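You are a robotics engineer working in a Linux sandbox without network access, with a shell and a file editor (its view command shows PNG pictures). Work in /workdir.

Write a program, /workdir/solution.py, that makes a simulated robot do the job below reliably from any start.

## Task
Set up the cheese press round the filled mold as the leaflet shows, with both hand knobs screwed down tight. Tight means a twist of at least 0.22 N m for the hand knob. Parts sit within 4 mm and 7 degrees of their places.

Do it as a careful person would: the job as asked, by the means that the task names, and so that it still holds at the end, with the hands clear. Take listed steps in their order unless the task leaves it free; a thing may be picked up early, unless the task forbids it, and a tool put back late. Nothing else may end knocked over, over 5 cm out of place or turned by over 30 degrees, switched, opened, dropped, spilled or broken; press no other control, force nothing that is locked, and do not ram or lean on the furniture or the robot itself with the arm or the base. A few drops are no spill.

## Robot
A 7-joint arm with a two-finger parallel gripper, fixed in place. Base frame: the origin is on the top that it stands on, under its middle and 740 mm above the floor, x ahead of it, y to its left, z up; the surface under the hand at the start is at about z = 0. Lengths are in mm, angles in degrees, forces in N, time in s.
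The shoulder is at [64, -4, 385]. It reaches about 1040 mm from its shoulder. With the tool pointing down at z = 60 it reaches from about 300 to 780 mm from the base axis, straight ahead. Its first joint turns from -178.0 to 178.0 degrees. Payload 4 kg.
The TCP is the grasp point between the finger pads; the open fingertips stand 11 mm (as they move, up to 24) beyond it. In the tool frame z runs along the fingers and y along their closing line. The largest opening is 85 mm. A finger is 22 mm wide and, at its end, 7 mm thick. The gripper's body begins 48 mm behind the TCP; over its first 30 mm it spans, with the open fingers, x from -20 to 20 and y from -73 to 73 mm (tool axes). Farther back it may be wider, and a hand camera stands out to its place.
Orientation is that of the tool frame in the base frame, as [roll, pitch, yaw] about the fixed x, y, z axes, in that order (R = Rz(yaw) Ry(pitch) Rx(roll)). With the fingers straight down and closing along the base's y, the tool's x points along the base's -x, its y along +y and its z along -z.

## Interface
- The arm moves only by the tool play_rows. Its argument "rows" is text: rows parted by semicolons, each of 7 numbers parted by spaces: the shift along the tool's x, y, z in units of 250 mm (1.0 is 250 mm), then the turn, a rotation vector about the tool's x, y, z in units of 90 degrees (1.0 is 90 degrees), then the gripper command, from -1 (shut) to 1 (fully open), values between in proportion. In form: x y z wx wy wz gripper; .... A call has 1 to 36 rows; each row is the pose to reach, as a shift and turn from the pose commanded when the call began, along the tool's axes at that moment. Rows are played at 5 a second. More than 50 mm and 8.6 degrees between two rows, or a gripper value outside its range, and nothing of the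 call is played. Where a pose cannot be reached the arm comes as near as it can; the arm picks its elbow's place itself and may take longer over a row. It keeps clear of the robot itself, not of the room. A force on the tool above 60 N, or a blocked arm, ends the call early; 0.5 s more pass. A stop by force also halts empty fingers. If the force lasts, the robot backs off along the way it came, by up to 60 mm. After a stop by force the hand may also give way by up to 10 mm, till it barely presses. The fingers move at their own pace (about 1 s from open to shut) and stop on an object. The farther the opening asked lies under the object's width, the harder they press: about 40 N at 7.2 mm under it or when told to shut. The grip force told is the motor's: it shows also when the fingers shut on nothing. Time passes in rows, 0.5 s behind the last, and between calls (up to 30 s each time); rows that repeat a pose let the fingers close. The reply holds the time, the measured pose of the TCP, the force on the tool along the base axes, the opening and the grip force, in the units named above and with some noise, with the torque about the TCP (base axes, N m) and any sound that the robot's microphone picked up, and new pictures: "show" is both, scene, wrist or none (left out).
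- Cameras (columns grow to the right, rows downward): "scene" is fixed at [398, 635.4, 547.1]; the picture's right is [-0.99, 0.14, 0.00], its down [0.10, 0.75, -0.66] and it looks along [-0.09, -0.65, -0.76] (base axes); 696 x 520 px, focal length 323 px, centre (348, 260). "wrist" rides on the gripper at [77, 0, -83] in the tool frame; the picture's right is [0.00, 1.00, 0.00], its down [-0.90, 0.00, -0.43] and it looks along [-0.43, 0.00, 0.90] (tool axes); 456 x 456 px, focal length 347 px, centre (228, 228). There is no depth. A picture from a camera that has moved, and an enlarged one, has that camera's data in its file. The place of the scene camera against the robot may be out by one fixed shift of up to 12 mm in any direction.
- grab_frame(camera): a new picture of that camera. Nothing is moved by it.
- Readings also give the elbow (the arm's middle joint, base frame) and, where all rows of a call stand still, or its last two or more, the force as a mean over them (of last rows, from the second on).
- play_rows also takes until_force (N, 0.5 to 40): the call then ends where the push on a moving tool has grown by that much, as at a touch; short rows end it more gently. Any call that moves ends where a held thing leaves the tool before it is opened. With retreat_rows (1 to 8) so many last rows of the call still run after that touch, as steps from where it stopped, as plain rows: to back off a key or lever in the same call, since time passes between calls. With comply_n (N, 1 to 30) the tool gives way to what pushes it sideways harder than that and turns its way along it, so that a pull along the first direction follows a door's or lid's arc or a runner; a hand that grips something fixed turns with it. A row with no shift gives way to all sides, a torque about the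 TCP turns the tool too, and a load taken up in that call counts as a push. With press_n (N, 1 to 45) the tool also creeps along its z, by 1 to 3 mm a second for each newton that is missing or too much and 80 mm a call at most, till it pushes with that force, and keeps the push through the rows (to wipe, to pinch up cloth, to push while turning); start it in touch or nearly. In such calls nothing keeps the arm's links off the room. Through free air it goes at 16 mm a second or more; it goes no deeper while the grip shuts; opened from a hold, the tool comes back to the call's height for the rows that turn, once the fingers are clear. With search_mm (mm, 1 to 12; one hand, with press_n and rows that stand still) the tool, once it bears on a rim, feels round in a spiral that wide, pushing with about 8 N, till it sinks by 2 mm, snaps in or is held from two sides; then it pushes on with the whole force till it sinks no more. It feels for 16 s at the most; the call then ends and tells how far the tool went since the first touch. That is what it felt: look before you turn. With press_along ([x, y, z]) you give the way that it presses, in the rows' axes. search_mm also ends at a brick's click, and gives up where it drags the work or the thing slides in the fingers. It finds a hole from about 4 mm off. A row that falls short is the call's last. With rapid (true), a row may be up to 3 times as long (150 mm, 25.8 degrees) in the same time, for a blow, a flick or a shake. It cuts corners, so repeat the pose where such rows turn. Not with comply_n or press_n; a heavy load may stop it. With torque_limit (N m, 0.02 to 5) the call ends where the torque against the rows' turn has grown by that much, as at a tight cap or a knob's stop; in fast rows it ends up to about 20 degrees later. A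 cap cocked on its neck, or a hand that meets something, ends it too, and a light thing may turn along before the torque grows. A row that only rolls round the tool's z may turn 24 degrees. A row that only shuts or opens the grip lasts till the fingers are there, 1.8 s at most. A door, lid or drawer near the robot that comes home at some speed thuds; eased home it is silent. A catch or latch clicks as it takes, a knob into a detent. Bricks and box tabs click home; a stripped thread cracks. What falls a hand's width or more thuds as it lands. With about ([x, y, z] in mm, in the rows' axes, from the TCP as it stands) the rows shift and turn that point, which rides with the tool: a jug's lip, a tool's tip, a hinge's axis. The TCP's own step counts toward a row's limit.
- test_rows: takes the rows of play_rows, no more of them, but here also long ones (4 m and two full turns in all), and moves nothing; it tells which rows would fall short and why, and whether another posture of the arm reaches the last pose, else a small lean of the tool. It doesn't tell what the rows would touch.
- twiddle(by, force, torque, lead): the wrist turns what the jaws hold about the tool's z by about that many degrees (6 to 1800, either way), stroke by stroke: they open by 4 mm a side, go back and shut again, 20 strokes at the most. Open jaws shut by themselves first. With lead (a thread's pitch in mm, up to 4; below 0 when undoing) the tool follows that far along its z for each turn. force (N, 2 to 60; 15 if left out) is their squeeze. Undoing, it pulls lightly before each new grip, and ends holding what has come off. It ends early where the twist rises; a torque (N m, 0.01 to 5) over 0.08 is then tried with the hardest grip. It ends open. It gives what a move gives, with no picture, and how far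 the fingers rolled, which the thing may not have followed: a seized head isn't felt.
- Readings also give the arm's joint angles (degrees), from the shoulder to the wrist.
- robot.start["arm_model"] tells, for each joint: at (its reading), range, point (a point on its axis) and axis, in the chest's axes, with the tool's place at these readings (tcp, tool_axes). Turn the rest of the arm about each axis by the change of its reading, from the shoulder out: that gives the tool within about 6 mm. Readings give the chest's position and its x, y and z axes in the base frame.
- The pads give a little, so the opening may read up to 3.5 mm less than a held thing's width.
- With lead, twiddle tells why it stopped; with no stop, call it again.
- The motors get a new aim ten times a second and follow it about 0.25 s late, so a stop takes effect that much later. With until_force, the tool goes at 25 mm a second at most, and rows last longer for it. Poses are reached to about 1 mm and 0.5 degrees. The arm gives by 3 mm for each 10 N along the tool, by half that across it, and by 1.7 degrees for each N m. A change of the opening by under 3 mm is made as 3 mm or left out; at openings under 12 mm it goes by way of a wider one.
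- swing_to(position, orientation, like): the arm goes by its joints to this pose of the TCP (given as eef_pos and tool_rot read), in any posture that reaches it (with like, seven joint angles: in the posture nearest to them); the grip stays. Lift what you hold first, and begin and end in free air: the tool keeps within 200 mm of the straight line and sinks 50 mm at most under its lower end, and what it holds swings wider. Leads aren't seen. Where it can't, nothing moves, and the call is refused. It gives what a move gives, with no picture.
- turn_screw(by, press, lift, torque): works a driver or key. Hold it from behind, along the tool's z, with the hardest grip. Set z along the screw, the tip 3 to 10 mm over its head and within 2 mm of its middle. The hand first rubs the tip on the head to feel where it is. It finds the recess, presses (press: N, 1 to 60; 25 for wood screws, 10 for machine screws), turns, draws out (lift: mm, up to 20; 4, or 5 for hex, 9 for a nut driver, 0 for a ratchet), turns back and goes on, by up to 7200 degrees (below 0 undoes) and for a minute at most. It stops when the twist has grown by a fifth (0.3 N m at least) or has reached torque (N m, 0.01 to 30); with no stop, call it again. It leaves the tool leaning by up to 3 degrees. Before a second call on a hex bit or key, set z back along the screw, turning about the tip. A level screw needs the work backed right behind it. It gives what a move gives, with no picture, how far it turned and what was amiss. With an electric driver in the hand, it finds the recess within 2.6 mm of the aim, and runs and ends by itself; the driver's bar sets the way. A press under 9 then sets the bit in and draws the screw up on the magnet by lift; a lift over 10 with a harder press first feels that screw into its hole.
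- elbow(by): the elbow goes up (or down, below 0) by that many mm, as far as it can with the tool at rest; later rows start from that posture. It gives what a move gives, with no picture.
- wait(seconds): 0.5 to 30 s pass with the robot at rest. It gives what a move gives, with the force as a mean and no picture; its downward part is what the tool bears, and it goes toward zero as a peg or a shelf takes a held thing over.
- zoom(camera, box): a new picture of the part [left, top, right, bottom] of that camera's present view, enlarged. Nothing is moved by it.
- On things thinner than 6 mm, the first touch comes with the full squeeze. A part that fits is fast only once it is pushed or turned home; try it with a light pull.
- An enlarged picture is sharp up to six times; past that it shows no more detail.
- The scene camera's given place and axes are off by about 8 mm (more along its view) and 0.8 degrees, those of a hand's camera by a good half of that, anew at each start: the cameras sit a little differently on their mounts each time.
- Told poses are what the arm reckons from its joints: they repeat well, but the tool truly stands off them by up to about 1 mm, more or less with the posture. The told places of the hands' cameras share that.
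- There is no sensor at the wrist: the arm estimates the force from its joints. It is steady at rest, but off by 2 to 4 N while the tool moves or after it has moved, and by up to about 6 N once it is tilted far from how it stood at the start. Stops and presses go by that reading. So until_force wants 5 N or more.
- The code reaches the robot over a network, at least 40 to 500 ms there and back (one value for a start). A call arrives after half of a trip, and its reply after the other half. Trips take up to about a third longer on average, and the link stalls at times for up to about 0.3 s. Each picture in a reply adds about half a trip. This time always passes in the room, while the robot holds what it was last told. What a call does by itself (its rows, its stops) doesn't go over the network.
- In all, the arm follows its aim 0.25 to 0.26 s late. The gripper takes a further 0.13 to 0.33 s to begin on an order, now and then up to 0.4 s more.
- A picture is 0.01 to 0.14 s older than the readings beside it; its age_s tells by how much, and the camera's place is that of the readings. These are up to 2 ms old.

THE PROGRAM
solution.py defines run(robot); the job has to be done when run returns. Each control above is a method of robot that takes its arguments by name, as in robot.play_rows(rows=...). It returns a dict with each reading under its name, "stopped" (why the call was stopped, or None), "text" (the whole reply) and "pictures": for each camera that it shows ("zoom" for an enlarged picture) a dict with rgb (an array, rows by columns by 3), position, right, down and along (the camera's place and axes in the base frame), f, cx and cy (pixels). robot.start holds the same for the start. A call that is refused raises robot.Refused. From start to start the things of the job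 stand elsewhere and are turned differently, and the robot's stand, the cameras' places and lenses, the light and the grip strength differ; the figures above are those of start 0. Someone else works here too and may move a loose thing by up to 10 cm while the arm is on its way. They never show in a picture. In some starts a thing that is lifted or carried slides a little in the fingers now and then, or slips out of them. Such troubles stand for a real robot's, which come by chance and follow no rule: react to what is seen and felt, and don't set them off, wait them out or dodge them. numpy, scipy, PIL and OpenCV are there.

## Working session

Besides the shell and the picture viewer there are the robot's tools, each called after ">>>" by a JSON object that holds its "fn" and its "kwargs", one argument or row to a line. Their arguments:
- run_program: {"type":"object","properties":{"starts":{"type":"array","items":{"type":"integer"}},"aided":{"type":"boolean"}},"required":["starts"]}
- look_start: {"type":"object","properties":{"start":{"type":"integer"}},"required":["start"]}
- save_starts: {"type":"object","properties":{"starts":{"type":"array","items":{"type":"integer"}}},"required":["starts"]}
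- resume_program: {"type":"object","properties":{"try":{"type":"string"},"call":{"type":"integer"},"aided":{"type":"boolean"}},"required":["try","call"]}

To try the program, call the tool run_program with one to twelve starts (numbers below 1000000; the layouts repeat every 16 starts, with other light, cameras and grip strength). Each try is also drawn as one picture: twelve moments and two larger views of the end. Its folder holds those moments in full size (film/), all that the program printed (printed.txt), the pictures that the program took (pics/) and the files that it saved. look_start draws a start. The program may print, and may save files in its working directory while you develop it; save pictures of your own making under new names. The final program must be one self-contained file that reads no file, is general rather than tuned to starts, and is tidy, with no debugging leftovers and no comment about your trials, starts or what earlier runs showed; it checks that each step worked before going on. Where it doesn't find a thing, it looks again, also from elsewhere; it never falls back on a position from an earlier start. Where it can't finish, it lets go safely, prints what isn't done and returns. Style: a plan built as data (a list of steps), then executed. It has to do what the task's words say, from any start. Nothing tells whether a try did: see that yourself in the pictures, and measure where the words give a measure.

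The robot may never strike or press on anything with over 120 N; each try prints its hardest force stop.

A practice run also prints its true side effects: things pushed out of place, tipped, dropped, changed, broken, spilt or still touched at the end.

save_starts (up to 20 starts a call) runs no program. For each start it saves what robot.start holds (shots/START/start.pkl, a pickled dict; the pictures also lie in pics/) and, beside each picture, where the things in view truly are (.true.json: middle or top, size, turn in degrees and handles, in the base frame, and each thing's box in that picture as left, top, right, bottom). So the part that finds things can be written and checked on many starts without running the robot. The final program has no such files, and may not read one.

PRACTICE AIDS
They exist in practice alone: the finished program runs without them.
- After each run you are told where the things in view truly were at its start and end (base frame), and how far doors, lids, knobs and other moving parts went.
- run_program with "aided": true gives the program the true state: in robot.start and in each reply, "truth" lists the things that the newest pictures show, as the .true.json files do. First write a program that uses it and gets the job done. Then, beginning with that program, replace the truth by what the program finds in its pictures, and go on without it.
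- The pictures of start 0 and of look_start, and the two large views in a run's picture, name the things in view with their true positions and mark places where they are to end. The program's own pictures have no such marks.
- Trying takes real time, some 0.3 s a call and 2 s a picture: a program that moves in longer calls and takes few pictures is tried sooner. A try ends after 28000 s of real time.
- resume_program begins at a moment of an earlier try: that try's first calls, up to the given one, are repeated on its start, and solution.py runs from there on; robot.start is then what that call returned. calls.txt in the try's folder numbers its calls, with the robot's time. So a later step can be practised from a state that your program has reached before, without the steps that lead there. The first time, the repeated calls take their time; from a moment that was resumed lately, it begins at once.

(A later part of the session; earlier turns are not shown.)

```bash
cd /workdir/dev; sed -n 86,122p src/c_vision.py; cat src/d_arm.py src/e_room.py
```

```text
    def colour(self, name):
        """How well each pixel has a colour, from 0 to 1."""
        if name not in self.maps:
            low, high = np.float32(COLOURS[name]).T
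            depth = np.minimum(self.tone - low, high - self.tone) / np.float32([0.06, 0.06, 0.2])
            self.maps[name] = np.clip(depth.min(-1) + 0.5, 0, 1)
            if name == "green":
                self.maps[name] = filled_blobs(self.maps[name])
            if name == "black":     # its upright faces mirror the table's colour
                self.maps[name] = np.maximum(self.maps[name], self.colour("dark"))
        return self.maps[name]

    def chart(self, image, frame, xs, ys):
        """A map of the picture laid on a frame's x-y plane; not-a-number where it is unseen."""
        pixels = self.project(apply(frame, vec(*np.meshgrid(xs, ys))))
        return np.where(sample(self.clear, pixels) > 0.5, sample(image, pixels), np.nan)


def filled_blobs(image):
    """Closes the gaps between a spring's coils."""
    mask = cv2.morphologyEx(np.uint8(image > 0.5), cv2.MORPH_CLOSE, np.ones((5, 5), np.uint8))
    filled = np.zeros(image.shape, np.float32)
    for contour in cv2.findContours(mask, cv2.RETR_EXTERNAL, cv2.CHAIN_APPROX_SIMPLE)[0]:
        cv2.fillConvexPoly(filled, cv2.convexHull(contour), 1.0)
    return cv2.GaussianBlur(filled, (0, 0), 0.8)


def trace(view, edges_of, pose, camera=None):
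    """A shape's edges with their pixels and their outward normals in a picture."""
    camera = view.camera if camera is None else camera
    edges = edges_of(origin(inverse(pose) @ camera))
    pixels = view.project(apply(pose, edges.points), camera)
    ahead = view.project(apply(pose, edges.points + 0.1 * edges.tangents), camera)
    normals = unit(ahead - pixels)[:, ::-1] * [1, -1]
    inward = ((pixels - pixels[edges.outer].mean(0)) * normals).sum(1) < 0
    return edges, pixels, np.where(inward[:, None], -normals, normals)
# ---------------------------------------------------------------- the arm

WIDE = 85.0                     # the largest opening
FINGER_HALF_WIDTH = 11.0
MOST_ROWS, ROW_TURN = 36, 7.5
MOST_SWIVEL = 135.0             # of the camera's side away from straight out
PLATE = (vec(10.0, 40.0, 87.0), vec(106.0, 172.0, 15.0))    # the stand: middle, half sizes
POSTS = ((0.0, 0.0, 80.0, 0.0, 80.0), (60.0, 0.0, 50.0, 100.0, 430.0),
         (-55.0, 172.0, 30.0, 100.0, 1200.0))               # x, y, radius, bottom, top


def fingertip(opening):
    """How far the fingertips stand beyond the TCP."""
    return np.interp(opening, [0, 20, 40, 60, 72, 85], [24.0, 24.2, 22.6, 18.9, 15.8, 11.0])


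def hand_balls(opening):
    """Balls (x, y, z, radius) in the tool frame that fill the gripper, camera and wrist."""
    half, tip = opening / 2, fingertip(opening)
    finger = [(x, half + 3.5, tip - 3.5, 3.5) for x in (-7.5, 0, 7.5)]
    finger += [(x, half + 7, tip - z, 7) for x in (-5, 5) for z in (12, 22, 32)]
    finger += [(x, y, z, 14) for x in (-7, 7) for y, z in
               ((half + 14, tip - 48), (half / 2 + 37, tip - 70), (half / 4 + 49, tip - 92))]
    finger += [(0, 20, -70, 22), (55, 25, -175, 25)]
    body = [(0, 0, z, 44) for z in (-112, -140, -170, -205, -240, -275, -310)]
    body += [(80, 0, -101, 25), (50, 0, -118, 13), (-42, 0, -97, 25)]
    return np.concatenate([finger, np.array(finger) * [1, -1, 1, 1], body])


def cover_hand(view, opening, margin):
    """Leaves the fingers and their links out of a picture of the hand camera."""
    half, tip = opening / 2, fingertip(opening)
    finger = np.concatenate([corners([-11, 11], [half, half + 7], [tip]),
                             corners([-11, 11], [half, half + 14], [tip - 7, tip - 40])])
    links = np.concatenate([corners([-19, 19], [half, half + 30], [tip - 36]),
                            corners([-20, 20], [0, 73], [-50, -70])])
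    for side in ([1, 1, 1], [1, -1, 1]):
        view.cover(apply(view.tool, finger * side), margin)
        view.cover_dark(apply(view.tool, links * side), margin)


def thing_balls(kind):
    """Balls in a thing's frame that mark its outer edges."""
    if kind.half_length:
        points = corners(np.linspace(-1, 1, 13) * (kind.half_length - 9), [-9, 9], [9])
        return np.column_stack([points, np.full(len(points), 9.0)])
    ring = spokes(int(8 + kind.radius / 2.5)) * (kind.radius - 5)
    points = np.concatenate([ring + [0, 0, z] for z in (5, kind.body[1] - 5)])
    return np.column_stack([points, np.full(len(points), 5.0)])


def moved_balls(pose, balls):
    points = apply(pose, balls[:, :3])
    return np.concatenate([points, np.broadcast_to(balls[:, 3:], points.shape[:-1] + (1,))], -1)


class Arm:
    """Moves the robot and keeps its latest readings."""

    def __init__(self, robot):
        self.robot = robot
        self.opening = WIDE
        self.read(robot.start)
        self.aim = self.pose    # the pose last commanded
        model = robot.start["arm_model"]
        joints = np.array(model["point"]) + robot.start["chest position"]
        self.shoulder = vec(*joints[0, :2], joints[1, 2])
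        self.upper_arm, self.forearm = np.linalg.norm(joints[[3, 5]] - joints[[1, 3]], axis=1)
        self.hand_length = np.linalg.norm(np.subtract(model["tcp"], model["point"][5]))
        self.told_mount = inverse(self.pose) @ camera_pose(robot.start["pictures"]["wrist"])

    def read(self, reply):
        self.pose = shift(reply["eef_pos"])
        self.pose[:3, :3] = Rotation.from_euler("xyz", reply["tool_rot"], degrees=True).as_matrix()
        self.width = reply["gripper_width"]
        self.joints = reply["joint angles"]
        self.elbow = np.array(reply["elbow"])
        self.force = np.array(reply["contact_force"])
        return reply

    def elbow_and_wrist(self, poses):
        wrist = origin(poses) - self.hand_length * poses[..., :3, 2]
        distance = np.linalg.norm(wrist - self.shoulder, axis=-1, keepdims=True)
        out = unit(wrist - self.shoulder)
        along = (self.upper_arm ** 2 - self.forearm ** 2 + distance ** 2) / (2 * distance)
        rise = np.sqrt(np.maximum(self.upper_arm ** 2 - along ** 2, 0))
        return self.shoulder + along * out + rise * unit(UP - out * out[..., 2:]), wrist

    def reaches(self, poses, spare=0.0):
        """Whether the arm gets to poses with its elbow up, with some millimetres to spare."""
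        elbow, wrist = self.elbow_and_wrist(poses)
        out = wrist - self.shoulder
        distance = np.linalg.norm(out, axis=-1)
        return ((distance > 252 + spare) & (distance < self.upper_arm + self.forearm - 2 - spare)
                & (np.hypot(out[..., 0], out[..., 1]) > 140) & (np.abs(bearing(out)) < 115)
                & (angle_between(wrist - elbow, poses[..., :3, 2]) < 112))

    def forearm_balls(self, poses):
        elbow, wrist = self.elbow_and_wrist(poses)
        points = wrist[..., None, :] + np.linspace(0.1, 0.9, 9)[:, None] * (elbow - wrist)[..., None, :]
        return np.concatenate([points, np.full(points.shape[:-1] + (1,), 42.0)], -1)

    def polar(self, pose):
        """Radius, bearing, height, swivel and the lean's two parts: routes are straight in these."""
        out = origin(pose) - self.shoulder
        upright = righting(-pose[:3, 2])
        swivel = wrap(bearing((upright @ pose)[:3, 0]) - bearing(out))
        lean = turn(vec(z=-bearing(out)))[:3, :3] @ -rotation_vector(upright)
        return np.array([np.hypot(*out[:2]), bearing(out), pose[2, 3], swivel, *lean[:2]])

    def polar_now(self):
        """As polar, with the swivel counted the way that the last joint is wound."""
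        now = self.polar(self.aim)
        wound = self.joints[6] + self.joints[4] * np.cos(np.radians(self.joints[5]))
        now[3] = wound + wrap(now[3] - wound)
        return now

    def from_polar(self, p):
        return (shift(self.shoulder * [1, 1, 0]) @ turn(vec(z=p[..., 1])) @ shift(vec(p[..., 0], 0, p[..., 2]))
                @ turn(vec(p[..., 4], p[..., 5])) @ stance(p[..., 3]))

    def rows(self, poses):
        steps = inverse(self.aim) @ np.asarray(poses)
        turns = rotation_vector(steps)
        for before, now in zip(turns, turns[1:]):
            if np.linalg.norm(now - before) > 180:
                now -= 360 * unit(now)
        grip = np.full((len(steps), 1), 2 * self.opening / WIDE - 1)
        numbers = np.hstack([origin(steps) / 250, turns / 90, grip])
        return "; ".join(" ".join(f"{n:.5f}" for n in row) for row in numbers)

    def can_follow(self, poses):
        picks = np.unique(np.linspace(0, len(poses) - 1, MOST_ROWS).round().astype(int))
        return "every row is in reach" in self.robot.test_rows(rows=self.rows(poses[picks]))["text"]

    def call(self, name, **arguments):
        """A control that ends at a pose of its own choosing."""
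        reply = self.read(getattr(self.robot, name)(**arguments))
        self.aim = self.pose
        return reply

    def play(self, poses, **options):
        """One call. Gives whether it got to its last pose."""
        before = self.aim
        reply = self.call("play_rows", rows=self.rows(poses), **options)
        miss = np.linalg.norm(origin(self.pose) - origin(poses[-1]))
        if not reply["stopped"] and miss < 1.5:
            far = np.linalg.norm(origin(before) - origin(poses[-1])) > 20
            self.aim = blend(poses[-1], self.pose, 0.2 * far)
        return not reply["stopped"] and miss < 6

    def follow(self, poses, pace):
        """Goes through closely spaced poses, at most pace mm a row, easing in, out and round corners."""
        while len(poses):
            rows, poses = paced(np.concatenate([[self.aim], poses]), pace)
            if not self.play(rows):
                return False
        return True

    def line(self, goal, pace=30.0):
        return self.follow(goal[None], pace)

    def arrive(self, goal):
        """As line, and takes out the sideways error that the joints' friction leaves."""
        self.line(goal)
        for _ in range(2):
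            error = (origin(goal) - origin(self.pose)) * [1, 1, 0]
            if np.linalg.norm(error) > 0.45:
                self.line(shift(0.7 * error - 0.5 * UP) @ self.aim)

    def feel(self, goal, force, pace=5.0, **options):
        """Goes straight towards a pose till it touches something. Gives whether it got there."""
        count = int(np.clip(np.ceil(np.linalg.norm(origin(goal) - origin(self.aim)) / pace), 1, MOST_ROWS))
        return self.play(blend(self.aim, goal, np.arange(1, count + 1) / count), until_force=force, **options)

    def raised(self, height):
        return shift(height * UP) @ self.aim

    def backed(self, distance):
        return self.aim @ shift([0, 0, -distance])

    def grip(self, opening):
        self.opening = float(np.clip(opening, 0, WIDE))
        self.play([self.aim] * 2)

    def raise_elbow(self):
        """Brings the elbow back up where it has swung out to one side."""
        gap = self.elbow_and_wrist(self.pose)[0] - self.elbow
        note("elbow", gap, self.joints)
        if np.linalg.norm(gap) > 80 and gap[2] > 8:
            self.call("elbow", by=float(gap[2]))
            note("elbow raised", self.elbow_and_wrist(self.pose)[0] - self.elbow, self.joints)

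    def wound_up(self):
        """Whether a strong lean has turned the wrist over, or is about to."""
        roll, bend = self.joints[4:6]
        return abs(roll) > (45 if bend < -25 else 100)

    def swing(self, pose):
        """Goes to a pose by the joints, with the elbow up and the wrist bent inwards. Gives whether it did."""
        angles = Rotation.from_matrix(pose[:3, :3]).as_euler("xyz", degrees=True)
        like = [float(bearing(origin(pose) - self.shoulder)), 15, 0, 95, 0, 50, 0]
        try:
            self.call("swing_to", position=origin(pose).tolist(), orientation=angles.tolist(), like=like)
        except self.robot.Refused:
            return False
        return not self.wound_up()

    def swivel_to(self, swivel):
        """Rolls the hand about its own axis till the camera is on a given side."""
        rolls = np.linspace(0, self.polar_now()[3] - swivel, 40)[1:]
        if abs(rolls[-1]) > 20:
            self.follow(self.aim @ turn(vec(z=rolls)), 30.0)


def blend(first, second, shares):
    """Poses on the straight way between two poses."""
    step = inverse(first) @ second
    shares = np.asarray(shares)[..., None]
    turns = rotation_vector(step)
    return first @ shift(shares * origin(step)) @ turn(shares * turns)


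def paced(poses, pace):
    """One call's rows along a way, and the poses of the way that are left after them."""
    steps = inverse(poses[:-1]) @ poses[1:]
    moves = np.diff(origin(poses), axis=0)
    lengths = np.linalg.norm(moves, axis=1)
    effort = np.maximum(lengths / pace, np.linalg.norm(rotation_vector(steps), axis=1) / ROW_TURN) + 1e-6
    bends = angle_between(moves[:-1], moves[1:]) * (np.minimum(lengths[:-1], lengths[1:]) > 1)
    ends = np.concatenate([[0], np.cumsum(np.column_stack([effort, np.append(bends / 75, 0)]))])
    total = min(ends[-1], MOST_ROWS - 4)
    count = int(np.ceil(total)) + (2 if total > 0.5 else 0)
    speeds = np.minimum(1, 0.4 * np.minimum(np.arange(count) + 1, count - np.arange(count)))
    marks = np.interp(np.cumsum(speeds) / speeds.sum() * total, ends, np.arange(len(ends)) // 2
                      + np.arange(len(ends)) % 2)
    index = np.minimum(marks.astype(int), len(steps) - 1)
    rows = blend(poses[index], poses[index + 1], marks - index)
    return np.concatenate([rows, rows[-1:]]), poses[index[-1] + 1:] if total < ends[-1] else poses[:0]


# ---------------------------------------------------------------- the room

RELIEF = 200.0                  # half the side of the map of the press's heights


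def box_distance(points, middle, half):
    beyond = np.abs(points - middle) - half
    return np.linalg.norm(np.maximum(beyond, 0), axis=-1) + np.minimum(beyond.max(-1), 0)


def post_distance(points, x, y, radius, low, high):
    side = np.hypot(points[..., 0] - x, points[..., 1] - y) - radius
    end = np.abs(points[..., 2] - (low + high) / 2) - (high - low) / 2
    return np.hypot(np.maximum(side, 0), np.maximum(end, 0)) + np.minimum(np.maximum(side, end), 0)


def thing_distance(points, thing):
    kind, local = thing.kind, apply(inverse(thing.pose), points)
    if kind.half_length:
        return box_distance(local, vec(z=kind.height / 2), vec(kind.half_length, kind.radius, kind.height / 2))
    if kind is FOLLOWER:
        return np.minimum(post_distance(local, 0, 0, kind.radius, *kind.body),
                          post_distance(local, 0, 0, kind.grip_width / 2, 0, kind.height))
    return post_distance(local, 0, 0, kind.radius, 0, kind.height)


def overlap(first, second):
    """Whether two things would stand in each other's way."""
    return any(thing_distance(apply(a.pose, hull_points(a.kind) * [0.7, 0.7, 0.5]), b).min() < 0
               for a, b in ((first, second), (second, first))) or np.linalg.norm(first.middle - second.middle) < 12


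def stand_distance(points):
    return np.min([box_distance(points, *PLATE)] + [post_distance(points, *p) for p in POSTS], 0)


class Room:
    """What is known of the table: where things are, and what the arm must keep clear of."""

    def __init__(self):
        self.board = None       # x along the rods, y towards the wall
        self.table = None       # the board's pose at the start
        self.leaflet = None     # at the middle of its foot, y towards its back
        self.wall = None        # its y in the table's frame
        self.loose = []
        self.fitted = []

    def distance(self, points, but=(), stand=True):
        """From each point to the nearest thing other than the table."""
        shape, points = points.shape[:-1], points.reshape(-1, 3)
        nearest = stand_distance(points) if stand else np.full(len(points), 1000.0)
        if self.board is not None:
            local = apply(inverse(self.board), points)
            posts = [(x, 0, ROD_RADIUS + 1, 0, ROD_TOP) for x in (-ROD_OFFSET, ROD_OFFSET)]
            nearest = np.min([nearest] + [post_distance(local, *p) for p in posts], 0)
        if self.wall is not None:
            nearest = np.minimum(nearest, self.wall - apply(inverse(self.table), points)[:, 1])
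        if self.leaflet is not None:
            local = apply(inverse(self.leaflet), points)
            half = vec(LEAFLET_WIDTH, LEAFLET_DEPTH, LEAFLET_HEIGHT) / 2
            face = local @ turn([-LEAFLET_LEAN, 0, 0])[:3, 1]
            nearest = np.minimum(nearest, np.maximum(box_distance(local, half * [0, 1, 1], half + 4), -face - 4))
        low = points[:, 2] < ROD_TOP + 90
        for thing in self.things():
            if thing not in but:
                near = low & (np.abs(points[:, :2] - thing.middle[:2]).max(1) < 260)
                nearest[near] = np.minimum(nearest[near], thing_distance(points[near], thing))
        return nearest.reshape(shape)

    def clearance(self, balls, but=(), stand=True):
        return (self.distance(balls[..., :3], but, stand) - balls[..., 3]).min(-1)

    def things(self):
        return self.loose + self.fitted + ([] if self.board is None else [Thing(BOARD, self.board)])

    def stand_hulls(self):
        hulls = [PLATE[0] + PLATE[1] * corners(*[[-1, 1]] * 3)]
        for x, y, radius, low, high in POSTS:
            hulls.append(np.concatenate([spokes(12) * radius + [x, y, z] for z in np.linspace(low, high, 12)]))
        return hulls

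    def rod_hulls(self):
        return [apply(self.board, np.concatenate([spokes(8) * 5.5 + [x, 0, z] for z in (BOARD_TOP, ROD_TOP)]))
                for x in (-ROD_OFFSET, ROD_OFFSET)]

    def backdrop_hulls(self):
        hulls = []
        if self.leaflet is not None:
            lean = LEAFLET_HEIGHT * np.tan(np.radians(LEAFLET_LEAN))
            side = vec(0, [0, lean, LEAFLET_DEPTH], [0, LEAFLET_HEIGHT, 0])
            hulls.append(apply(self.leaflet, np.concatenate([side + [s * LEAFLET_WIDTH / 2, 0, 0] for s in (-1, 1)])))
        return hulls

    def press_hulls(self):
        things = self.fitted + [Thing(BOARD, self.board)]
        return self.rod_hulls() + [apply(t.pose, hull_points(t.kind)) for t in things]

    def relief(self):
        """The height of the press as far as it is built, on a map of millimetres round its middle."""
        cells = origin(self.board) + vec(*np.meshgrid(*[span(RELIEF, 1)] * 2))
        top = np.zeros(cells.shape[:2], np.float32)
        for thing in [Thing(BOARD, self.board)] + self.fitted:
            kind, foot = thing.kind, thing.pose[2, 3]
            cells[..., 2] = foot + 9
            depth = -thing_distance(cells, thing)
            top[depth > 0] = foot + kind.body[1]
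            top[(depth > 3) & (kind.hollow > 0)] = foot + kind.hollow
        return cv2.dilate(top, np.ones((9, 9), np.uint8))

    def rests(self, kind, place, radius):
        """How a thing may lie on the press, or lean on it, near a place: poses, each with its offsets."""
        relief, rests = self.relief(), []
        offsets = vec(*grid(*[span(radius, min(6.0, kind.radius / 3))] * 2))
        cells = (offsets + place - origin(self.board))[:, None, :2] + RELIEF
        balls = np.concatenate([thing_balls(kind) * [scale, scale, 1, 1] for scale in (1.0, 0.6)])
        leans = vec(*grid(span(30 * (kind.radius > 30), 6), span(30 * (not kind.tilts), 6)))
        for tilt in (0, *kind.tilts):
            poses = turn(leans) @ resting(kind, vec(), 0.0, tilt)
            middles = apply(poses, vec(z=[kind.height / 2]))[..., 2]
            for heading in rest_headings(kind, tilt)[0]:
                turned = turn(vec(z=heading)) @ poses
                lifts = np.array([(sample(relief, cells + b[:, :2]) - b[:, 2] + b[:, 3]).max(1)
                                  for b in moved_balls(turned, balls)])
                lowest = np.where(lifts[len(leans) // 2] > 8, (lifts + middles).argmin(0), -1)
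                rests += [(shift(place * [1, 1, 0]) @ turned[k], offsets[lowest == k] + vec(z=lifts[k, lowest == k]))
                          for k in np.unique(lowest[lowest >= 0])]
        return rests

    def rods_bare_from(self):
        """For each rod, the height above which nothing sits on it."""
        bare = {}
        for x in (-ROD_OFFSET, ROD_OFFSET):
            tops = [t.pose[2, 3] + t.kind.height + 0.8 * t.kind.radius for t in self.fitted
                    if np.hypot(*(t.middle - apply(self.board, vec([x]))[0])[:2]) < 10]
            if max(tops, default=0) < ROD_TOP + 10:
                bare[x] = max(tops, default=0)
        return bare


def routes(arm, room, goal, balls, margin, floor=0.0):
    """Ways to a pose for the given balls in the tool frame: up, across above everything, and down."""
    start, end = arm.polar_now(), arm.polar(goal)
    level = max(start[2], end[2])
    first, last = (np.array([np.clip(p[0], 380, 560), p[1], level, np.clip(p[3], -90, 90), *p[4:]])
                   for p in (start, end))
    upright = [1, 1, 1, 1, 0, 0]
    for vias in ([], [last], [first], [first, last], [first * upright, last * upright]):
        stops = [start, *vias, end]
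        way = np.concatenate([[start]] + [
            np.linspace(a, b, 2 + int(np.max(np.abs(b - a) / [18, 1100 / max(a[0], b[0]), 60, 7, 3, 3])))[1:]
            for a, b in zip(stops, stops[1:])])
        heights = np.arange(min(start[2], end[2]), 470, 12.0)
        trials = np.repeat(way[:, None], len(heights), 1)
        trials[..., 2] = heights
        poses = arm.from_polar(trials)
        body = moved_balls(poses, balls)
        blocked = ((room.clearance(body) < margin) | ((body[..., 2] - body[..., 3]).min(-1) < floor)
                   | (room.clearance(arm.forearm_balls(poses), stand=False) < 6) & arm.reaches(poses))
        need = np.where(blocked, heights + 12, heights[0]).max(1)
        need[[0, -1]] = np.maximum(need[[0, -1]], [start[2], end[2]])
        gone = np.append(0, np.cumsum(np.linalg.norm(np.diff(origin(poses[:, 0]), axis=0), axis=1) + 2))
        way[:, 2] = (need - 1.2 * np.abs(gone[:, None] - gone)).max(1)
        poses = np.concatenate([arm.from_polar(way), [goal]])
        if need.max() < heights[-1] and arm.reaches(poses[1:]).all():
            yield poses
```

```bash
cd /workdir/dev; sed -n 1,400p src/f_work.py
```

```text
# ---------------------------------------------------------------- the plan

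SLACK = 2.5


@dataclass(frozen=True)
class Step:
    action: str                 # the Worker's method that does it
    words: str
    kind: Kind = None
    place: float = 0.0          # along the line of the rods
    entry: float = 0.0          # height of the part's foot from which it is lowered by touch
    seat: float = 0.0           # height of its foot where it comes to rest
    past: float = 6.0           # how far below that height the seat is felt for
    slack: float = SLACK        # how far above it the foot may seem to stay


RODS = (("first", -ROD_OFFSET), ("second", ROD_OFFSET))
THREAD_START, THREAD_END, THREAD_PITCH = 215.0, 208.0, 1.25     # the heights are of a knob's foot
PLAN = [
    Step("find_press", "press base found"),
    Step("survey", "parts found"),
    Step("add_part", "whey pan between the pins", PAN, 0.0, 60.0, 33.0, slack=22.0),
    Step("add_part", "filled mold in the pan", MOLD, 0.0, 53.0, 37.0),
    Step("add_part", "follower on the curd", FOLLOWER, 0.0, 114.0, 87.0),
    Step("add_part", "pusher block on the follower", PUSHER, 0.0, 125.0, 99.0),
    Step("add_part", "pressure bar over both rods", BAR, 0.0, ROD_TOP, 145.0),
    *(Step("add_part", f"spring on the {n} rod", SPRING, x, ROD_TOP, 163.0, past=-1.0) for n, x in RODS),
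    *(Step("add_part", f"thrust collar on the {n} rod", COLLAR, x, ROD_TOP, 197.0, past=-1.0) for n, x in RODS),
    *(Step("add_knob", f"hand knob screwed onto the {n} rod", KNOB, x, ROD_TOP, THREAD_START) for n, x in RODS),
    Step("tighten", "both hand knobs tight"),
    Step("stand_clear", "hand clear of the press"),
]
PARTS = [step.kind for step in PLAN if step.kind]

# Where to look for things, in the table's frame.
LOOKOUTS = ((-320, 40), (320, 80), (0, -220), (0, 260), (-470, -220), (470, -220), (-470, 260), (560, 60))
HOVER = 70.0                    # between the look at a part and the grip on it
BAR_GRIP = 20.0                 # off the bar's middle, so that one of its holes is in view
TURNING_LEANS = (-56, 44)       # the hand's leans between which a fallen part is turned
WOUND_BACK = 60.0               # the swivel from which a knob is turned, far from the wrist's limit
TIGHT = 0.34                    # N m
TOLERANCE = 3.6                 # of a fitted part's place
TRIES = 10


@dataclass
class Grip:
    """One way, or an array of ways, to take a thing from the table."""
    tool: np.ndarray
    thing: np.ndarray
    next_tilt: np.ndarray       # in which it can be put down from this grip, towards the camera's side
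    square: np.ndarray          # it can be fitted from this grip
    cost: np.ndarray

    def pick(self, k):
        return Grip(*(np.broadcast_to(a, self.cost.shape + np.shape(a)[len(self.cost.shape):])[k]
                      for a in vars(self).values()))


def upright_grips(thing):
    kind = thing.kind
    headings = np.arange(0, 360, 180.0 if kind is BAR else 60.0 if kind is PAN else 7.5)
    sides = ([BAR_GRIP, 0, -45, 45] if kind is BAR else
             [-kind.grip_offset, kind.grip_offset] if kind.grip_offset else [0])
    headings, leans, sides = grid(headings, span(64, 4), sides)
    things = thing.pose @ turn(vec(z=headings))
    bite = (kind.height - kind.grip_floor) / 2
    height = kind.grip_floor + np.maximum(bite, fingertip_drop(bite, leans))
    aside = vec(sides, 0, height) if kind is BAR else vec(0, sides, height)
    tools = things @ shift(aside) @ stance(0 * leans, leans) @ shift([0, 0, bite - fingertip(kind.grip_width)])
    square = (leans == 0) & ((sides == BAR_GRIP) | (kind is not BAR))
    return Grip(tools, things, 0 * leans, square, 100 * ~square + 2 * np.abs(leans))


def turning_grips(thing):
    """Grips across a fallen thing; the cheap ones let the hand turn it towards upright."""
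    kind, bite = thing.kind, 6.0
    turns, leans, signs = grid(np.arange(0, 360, 15.0 if thing.tilt == 180 else 180.0), span(56, 4), [1, -1])
    if kind is KNOB and thing.tilt < 180:
        signs = np.where(turns == 0, 1, -1)
    floor = max(thing.bottom, 0.0)
    things = shift(floor * UP) @ resting(kind, thing.middle, thing.heading + turns, signs * thing.tilt)
    centres = apply(things, vec(z=[np.mean(kind.body)]))[:, 0]
    centres[:, 2] = np.maximum(centres[:, 2], floor + 1.5 + fingertip_drop(bite, leans))
    tools = shift(centres) @ stance(thing.heading + turns, leans) @ shift([0, 0, bite - fingertip(kind.grip_width)])
    tilts = signs * (90 if thing.tilt == 180 else 0)
    ends = leans + tilts - signs * thing.tilt
    turned = (TURNING_LEANS[0] <= ends) & (ends <= TURNING_LEANS[1])
    strain = np.abs(leans - np.mean(TURNING_LEANS)) + turned * np.abs(ends - np.mean(TURNING_LEANS)) * 1.5
    return Grip(tools, things, np.where(turned, tilts, signs * thing.tilt), np.zeros(len(tools), bool),
                np.where(turned, 0.5 * strain, 200 + strain))


def fingertip_drop(bite, leans):
    """How far a leaning finger's lowest corner lies under the point that it grips."""
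    return bite * np.cos(np.radians(leans)) + FINGER_HALF_WIDTH * np.abs(np.sin(np.radians(leans)))


class Worker:
    def __init__(self, robot):
        self.robot = robot
        self.arm = Arm(robot)
        self.room = Room()
        self.mount = np.eye(4)  # the hand camera's true pose in its told one
        self.held = None        # with its pose in the tool frame
        self.grip = None        # by which it was taken
        self.misfits = 0        # the failed tries with that grip
        self.retakes = 0        # how often the part of the present step was taken out again
        self.overviews = []
        self.last_place = None  # of the part in hand or in mind
        self.tumbled = set()    # the kinds of which a part may have fallen over

    # ------------------------------------------------------------ looking and travelling

    def look(self, fingers_margin=4):
        picture = self.robot.grab_frame(camera="wrist")["pictures"]["wrist"]
        view = View(picture, self.mount)
        view.tool = camera_pose(picture) @ inverse(self.arm.told_mount)
        onto_readings = shift(origin(self.arm.pose) - origin(view.tool))
        view.tool, view.camera = onto_readings @ view.tool, onto_readings @ view.camera
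        cover_hand(view, self.arm.width, fingers_margin)
        return view

    def look_past_hand(self):
        """A picture without the hand and what it holds."""
        view = self.look()
        if self.held:
            view.cover(apply(view.tool @ self.held.pose, hull_points(self.held.kind)))
        return view

    def table_only(self, view):
        """Leaves only the table and the loose things in a picture."""
        for hull in self.room.stand_hulls() + self.room.backdrop_hulls() + self.room.press_hulls():
            view.cover(hull)
        return view

    def look_for(self, kind):
        """A picture without the rods, the stand and such things of a kind as are fitted already."""
        view = self.look()
        twins = [apply(t.pose, hull_points(kind)) for t in self.room.fitted if t.kind is kind]
        for hull in self.room.stand_hulls() + self.room.backdrop_hulls() + self.room.rod_hulls() + twins:
            view.cover(hull)
        return view

    def balls(self):
        balls = [hand_balls(self.arm.width), hand_balls(self.arm.opening)]
        if self.held:
            return np.concatenate([balls[0], moved_balls(self.held.pose, thing_balls(self.held.kind))])
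        return np.concatenate(balls)

    def floor(self):
        """How high to stay on the way: above all loose things, wherever they may be moved to."""
        if self.room.leaflet is None:
            return LEAFLET_HEIGHT + 20
        return max([t.kind.height for t in self.room.loose], default=0) + 25

    def travel(self, goal):
        """Goes to a pose. Gives False, without moving, where there is no way."""
        for margin in (18.0, 8.0):
            for way in routes(self.arm, self.room, goal, self.balls(), margin, self.floor()):
                if self.arm.can_follow(way):
                    if not self.arm.follow(way, 30.0 if self.held else 42.0):
                        raise Setback("the way was cut short")
                    return True
        return False

    def unwind(self):
        """Swings the arm back to its usual posture, high above the table and with the wrist nearly straight."""
        arm = self.arm
        for radius, lean in ((560, -40), (520, -25), (430, 0)):
            _, heading, _, swivel, _, _ = arm.polar_now()
            high, unwound = (arm.from_polar(np.array([radius, heading, 380, s, 0, lean])) for s in (swivel, 0))
            self.travel(high)
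            note("unwinding", arm.joints, arm.pose[2, 3])
            if arm.pose[2, 3] > 360 and arm.swing(unwound):
                note("unwound", arm.joints)
                return

    def travel_to_any(self, goals, costs, tries=6):
        """Goes to the cheapest of some poses that it can get to, and gives that one's index."""
        if self.arm.wound_up() and (self.misfits or not self.held):
            self.unwind()
        for k in np.argsort(costs)[:tries]:
            if np.isfinite(costs[k]) and self.travel(goals[k]):
                return k
        raise Setback("found no way there")

    def swivels(self, poses):
        wrist = self.arm.elbow_and_wrist(poses)[1]
        return wrap(bearing(poses[..., :3, 0]) - bearing(wrist - self.arm.shoulder))

    def room_for(self, poses, balls, but=(), spare=0.0):
        """The clearance at each pose; minus infinity where the arm can't take the pose."""
        clearance = np.full(len(poses), -np.inf)
        able = self.arm.reaches(poses, spare) & (np.abs(self.swivels(poses)) < MOST_SWIVEL)
        if able.any():
            clearance[able] = np.minimum(self.room.clearance(moved_balls(poses[able], balls), but),
                                         self.room.clearance(self.arm.forearm_balls(poses[able]), but, False))
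        return clearance

    def aim_at(self, point, distance, swivel=0.0, lean=-20.0, past_things=False):
        """Brings a point into the middle of the hand camera's view."""
        headings, leans, distances = grid(span(180, 15)[1:], np.arange(-55, 40, 10.0),
                                          distance * np.array([0.8, 1.0, 1.2]))
        poses = stance(headings, leans)
        camera = poses @ self.arm.told_mount
        eyes = point - distances[:, None] * camera[:, :3, 2]
        poses = shift(eyes - origin(camera)) @ poses
        sight = point + np.linspace(0.05, 1, 30)[:, None] * (eyes - point)[:, None]
        good = ((self.room_for(poses, self.balls(), spare=10) > 25) & (camera[:, 2, 2] < -0.65)
                & (poses[:, 2, 3] > self.floor() + 30) & (poses[:, 2, 3] < 440))
        gaps = self.room.distance(sight[:, 6:]) if past_things else stand_distance(sight)
        costs = (np.abs(leans - lean) + 0.2 * np.abs(self.swivels(poses) - swivel)
                 + 60 * np.abs(distances / distance - 1) + 60 * (gaps.min(1) < 15))
        self.travel_to_any(poses, np.where(good, costs, np.inf))

    # ------------------------------------------------------------ finding the press and the parts

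    def guesses_at_press(self):
        """Places where the press may be: as the scene camera shows it, then all round."""
        view = View(self.robot.grab_frame(camera="scene")["pictures"]["scene"])
        for thing in sightings(view, BOARD, 0.35)[:2]:
            yield thing.middle
        for heading in (0, 45, -45, 90, -90):
            yield apply(turn([0, 0, heading]), vec([460.0]))[0]

    def find_press(self, step=None):
        for guess in self.guesses_at_press():
            self.aim_at(guess, 470.0)
            found = sightings(self.look(25), BOARD, 0.55)
            if found:
                pose = found[0].pose
                self.room.board = pose @ turn([0, 0, 180 * (origin(inverse(pose))[1] > 0)])
                if self.calibrate():
                    return
        raise Setback("the press base was not found")

    def calibrate(self):
        """Finds the camera's place on its mount together with the press, from several sides."""
        views = []
        for swivel, lean in ((-110, -25), (-40, -5), (40, -15), (110, -25)):
            self.aim_at(origin(self.room.board) + [0, 0, 60], 410.0, swivel, lean)
            views.append(self.look(20))
        board, spread = self.room.board, (15, 15, 0.7, 0, 0, 3)
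        for edges_of, reaches, colour in ((press_outline({}), (24, 24, 16, 10, 6), "wood"),
                                          (press_outline({}), (5, 3, 2), None),
                                          (press_outline(self.room.rods_bare_from()), (5, 4, 3, 2, 2), None)):
            board[2, 3] = 0
            board, change, share = fit(views, edges_of, board, board, spread, reaches,
                                       (5, 5, 6, 0.5, 0.5, 0.5), colour)
            self.mount = self.mount @ change
            for view in views:
                view.camera = view.camera @ change
        self.room.board = self.room.table = board
        self.overviews = views
        return share > 0.6

    def follow_press(self):
        """Finds the press anew after it has been shifted, and with it all that is fitted to it."""
        room, views = self.room, []
        for swivel in (-60, 60):
            self.aim_at(origin(room.board) + [0, 0, 60], 450.0, swivel, -15)
            views.append(self.look_past_hand())
        found = max((match_on_table(view, BOARD, origin(room.board), 120) for view in views), key=lambda t: t.score)
        board = found.pose @ turn([0, 0, 180 * (found.pose[:3, 0] @ room.board[:3, 0] < 0)])
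        board[2, 3] = room.board[2, 3]
        for bare, reaches in (({}, (8, 5, 3)), (room.rods_bare_from(), (4, 3, 2))):
            board, _, share = fit(views, press_outline(bare), board, board, (4, 4, 0.1, 0, 0, 2), reaches)
        note("followed press", found.score, share, origin(inverse(room.board) @ board), rotation_vector(inverse(room.board) @ board))
        if share > 0.4:
            for thing in room.fitted:
                thing.pose = board @ inverse(room.board) @ thing.pose
            room.board = board

    def still_loose(self, kind):
        """How many things of a kind must be lying on the table."""
        away = self.room.fitted + [self.held] * bool(self.held)
        return PARTS.count(kind) - sum(t.kind is kind for t in away)

    def missing(self, kind):
        return sum(t.kind is kind for t in self.room.loose) < self.still_loose(kind)

    def take_stock(self, views, sure=()):
        """Brings the list of loose things up to date with some pictures."""
        kinds = [kind for kind in dict.fromkeys(PARTS) if self.still_loose(kind) > 0]
        things = [verified(views, t) for view in views for kind in kinds
                  for t in sightings(view, kind, tilts=kind.tilts * (kind in self.tumbled))]
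        things = [t for t in things if t.score > 0.5]
        things += [t for t in self.room.loose if not any(shows_gone(view, t) for view in views)]
        kept = list(sure)
        for thing in sorted(things, key=lambda t: -t.score):
            apart = not any(overlap(thing, t) for t in kept)
            if apart and sum(t.kind is thing.kind for t in kept) < self.still_loose(thing.kind):
                kept.append(thing)
        self.room.loose = kept

    def lookout(self, spot):
        return apply(self.room.table, vec([spot[0]], [spot[1]]))[0]

    def survey(self, step=None):
        """Finds the wall, the leaflet and the parts."""
        room = self.room
        self.last_place = origin(room.board)
        for count, spot in enumerate(LOOKOUTS):
            try:
                self.aim_at(self.lookout(spot), 540.0)
            except Setback:
                continue
            self.overviews.append(self.look())
            if count == 0:
                continue
            room.wall = find_wall(self.overviews, room.table)
            score, leaflet = find_leaflet(self.overviews, room.table)
            if score > 0.45:
                room.leaflet = leaflet
                room.loose = []
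                self.take_stock([self.table_only(view) for view in self.overviews])
                if len(room.loose) == len(PARTS):
                    return
        if room.leaflet is None:
            raise Setback("the leaflet was not found")

    def search(self, kind):
        """Looks for a part round the place where it was last, on the press and all over the table."""
        room = self.room
        near, press = self.last_place * [1, 1, 0], origin(room.board) + 40 * UP
        spots = sorted((self.lookout(s) for s in LOOKOUTS), key=lambda p: np.linalg.norm(p - near))
        for swivel in (0, 100, -100):
            stops = [(near, 400.0, swivel)] + [(press, 380.0, swivel + s) for s in (-50, 50) if kind in self.tumbled]
            for point, distance, side in stops + [(p, 500.0, swivel) for p in spots]:
                try:
                    self.aim_at(point, distance, side, past_things=point is not press)
                except Setback:
                    continue
                view = self.look_for(kind)
                strays = matches_on_press([view], kind, room.rests(kind, press, 180.0)) if point is press else []
                self.take_stock([self.table_only(view)])
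                if self.missing(kind) and strays and likeliest(strays).score > 0.5:
                    room.loose.append(likeliest(strays))
                if not self.missing(kind):
                    return
            self.tumbled.add(kind)
        if not any(t.kind is kind for t in room.loose):
            raise Setback(f"no {kind.name} was found")

    def examine(self, thing):
        """Finds from two sides how a part lies, unless it can only be standing on the table."""
        kind, views = thing.kind, []
        rests = self.room.rests(kind, thing.middle, 36.0)
        if not (rests or kind.tilts):
            return
        for swivel in (75, -75):
            self.aim_at(thing.middle, 235.0 + max(kind.radius, kind.half_length), swivel, 5.0, past_things=True)
            views.append(self.look_for(kind))
        found = matches_on_table(views, kind, thing.middle) + matches_on_press(views, kind, rests)
        self.note_place(thing, likeliest(found), self.table_only(views[-1]))

    def note_place(self, thing, seen, view):
        """Takes over what a close look has shown of a part and its neighbours."""
        self.room.loose.remove(thing)
        if seen.score < 0.4:
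            self.take_stock([view])
            raise self.mishap(thing, f"the {thing.kind.name} is not where it was")
        thing.pose, thing.score = seen.pose, 1.0
        self.take_stock([view], [thing])

    def mishap(self, thing, words):
        self.last_place = thing.middle
        self.tumbled.add(thing.kind)
        return Setback(words)

    # ------------------------------------------------------------ picking up

    def grips(self, thing):
        """The ways to grip a thing, with an infinite cost where there is no room."""
        grips = turning_grips(thing) if thing.tilt else upright_grips(thing)
        tools, balls = grips.tool, hand_balls(min(thing.kind.grip_width + 20, WIDE))
        clearance = np.min([self.room_for(tools @ shift([0, 0, -back]), balls, [thing]) - margin
                            for back, margin in ((0, 0), (HOVER / 2, 0), (HOVER, 6))], 0)
        body = moved_balls(tools, balls)
        above_table = (body[..., 2] - body[..., 3] - 4 * (balls[:, 2] < -20)).min(1) > 0
        good = (clearance > 2) & above_table & self.arm.reaches(shift(30 * UP) @ tools)
        for rise in np.arange(30, 180, 30):
            good[good] = self.room.clearance(body[good] + [0, 0, rise, 0], [thing], stand=False) > 2
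        costs = (grips.cost + 0.1 * np.abs(self.swivels(tools)) - 3 * np.clip(clearance, 0, 16)
                 + 12 * ~self.arm.reaches(tools, 8))
        grips.cost = np.where(good, costs, np.inf)
        return grips

    def measure(self, thing):
        """A close look at a part on the table."""
        kind, view = thing.kind, self.look_for(thing.kind)
        if thing.standing:
            match = match_on_table(self.table_only(view), kind, thing.middle, max(20.0, kind.half_length))
            seen = Thing(kind, fit_on_table([view], match, 2.5).pose, match.score)
        else:                   # it was examined just now, and one view tells less
            seen = Thing(kind, thing.pose, 1.0 - shows_gone(view, thing))
        note("measured", thing.kind.name, seen.score, seen.middle - thing.middle)
        if kind is PAN:
```

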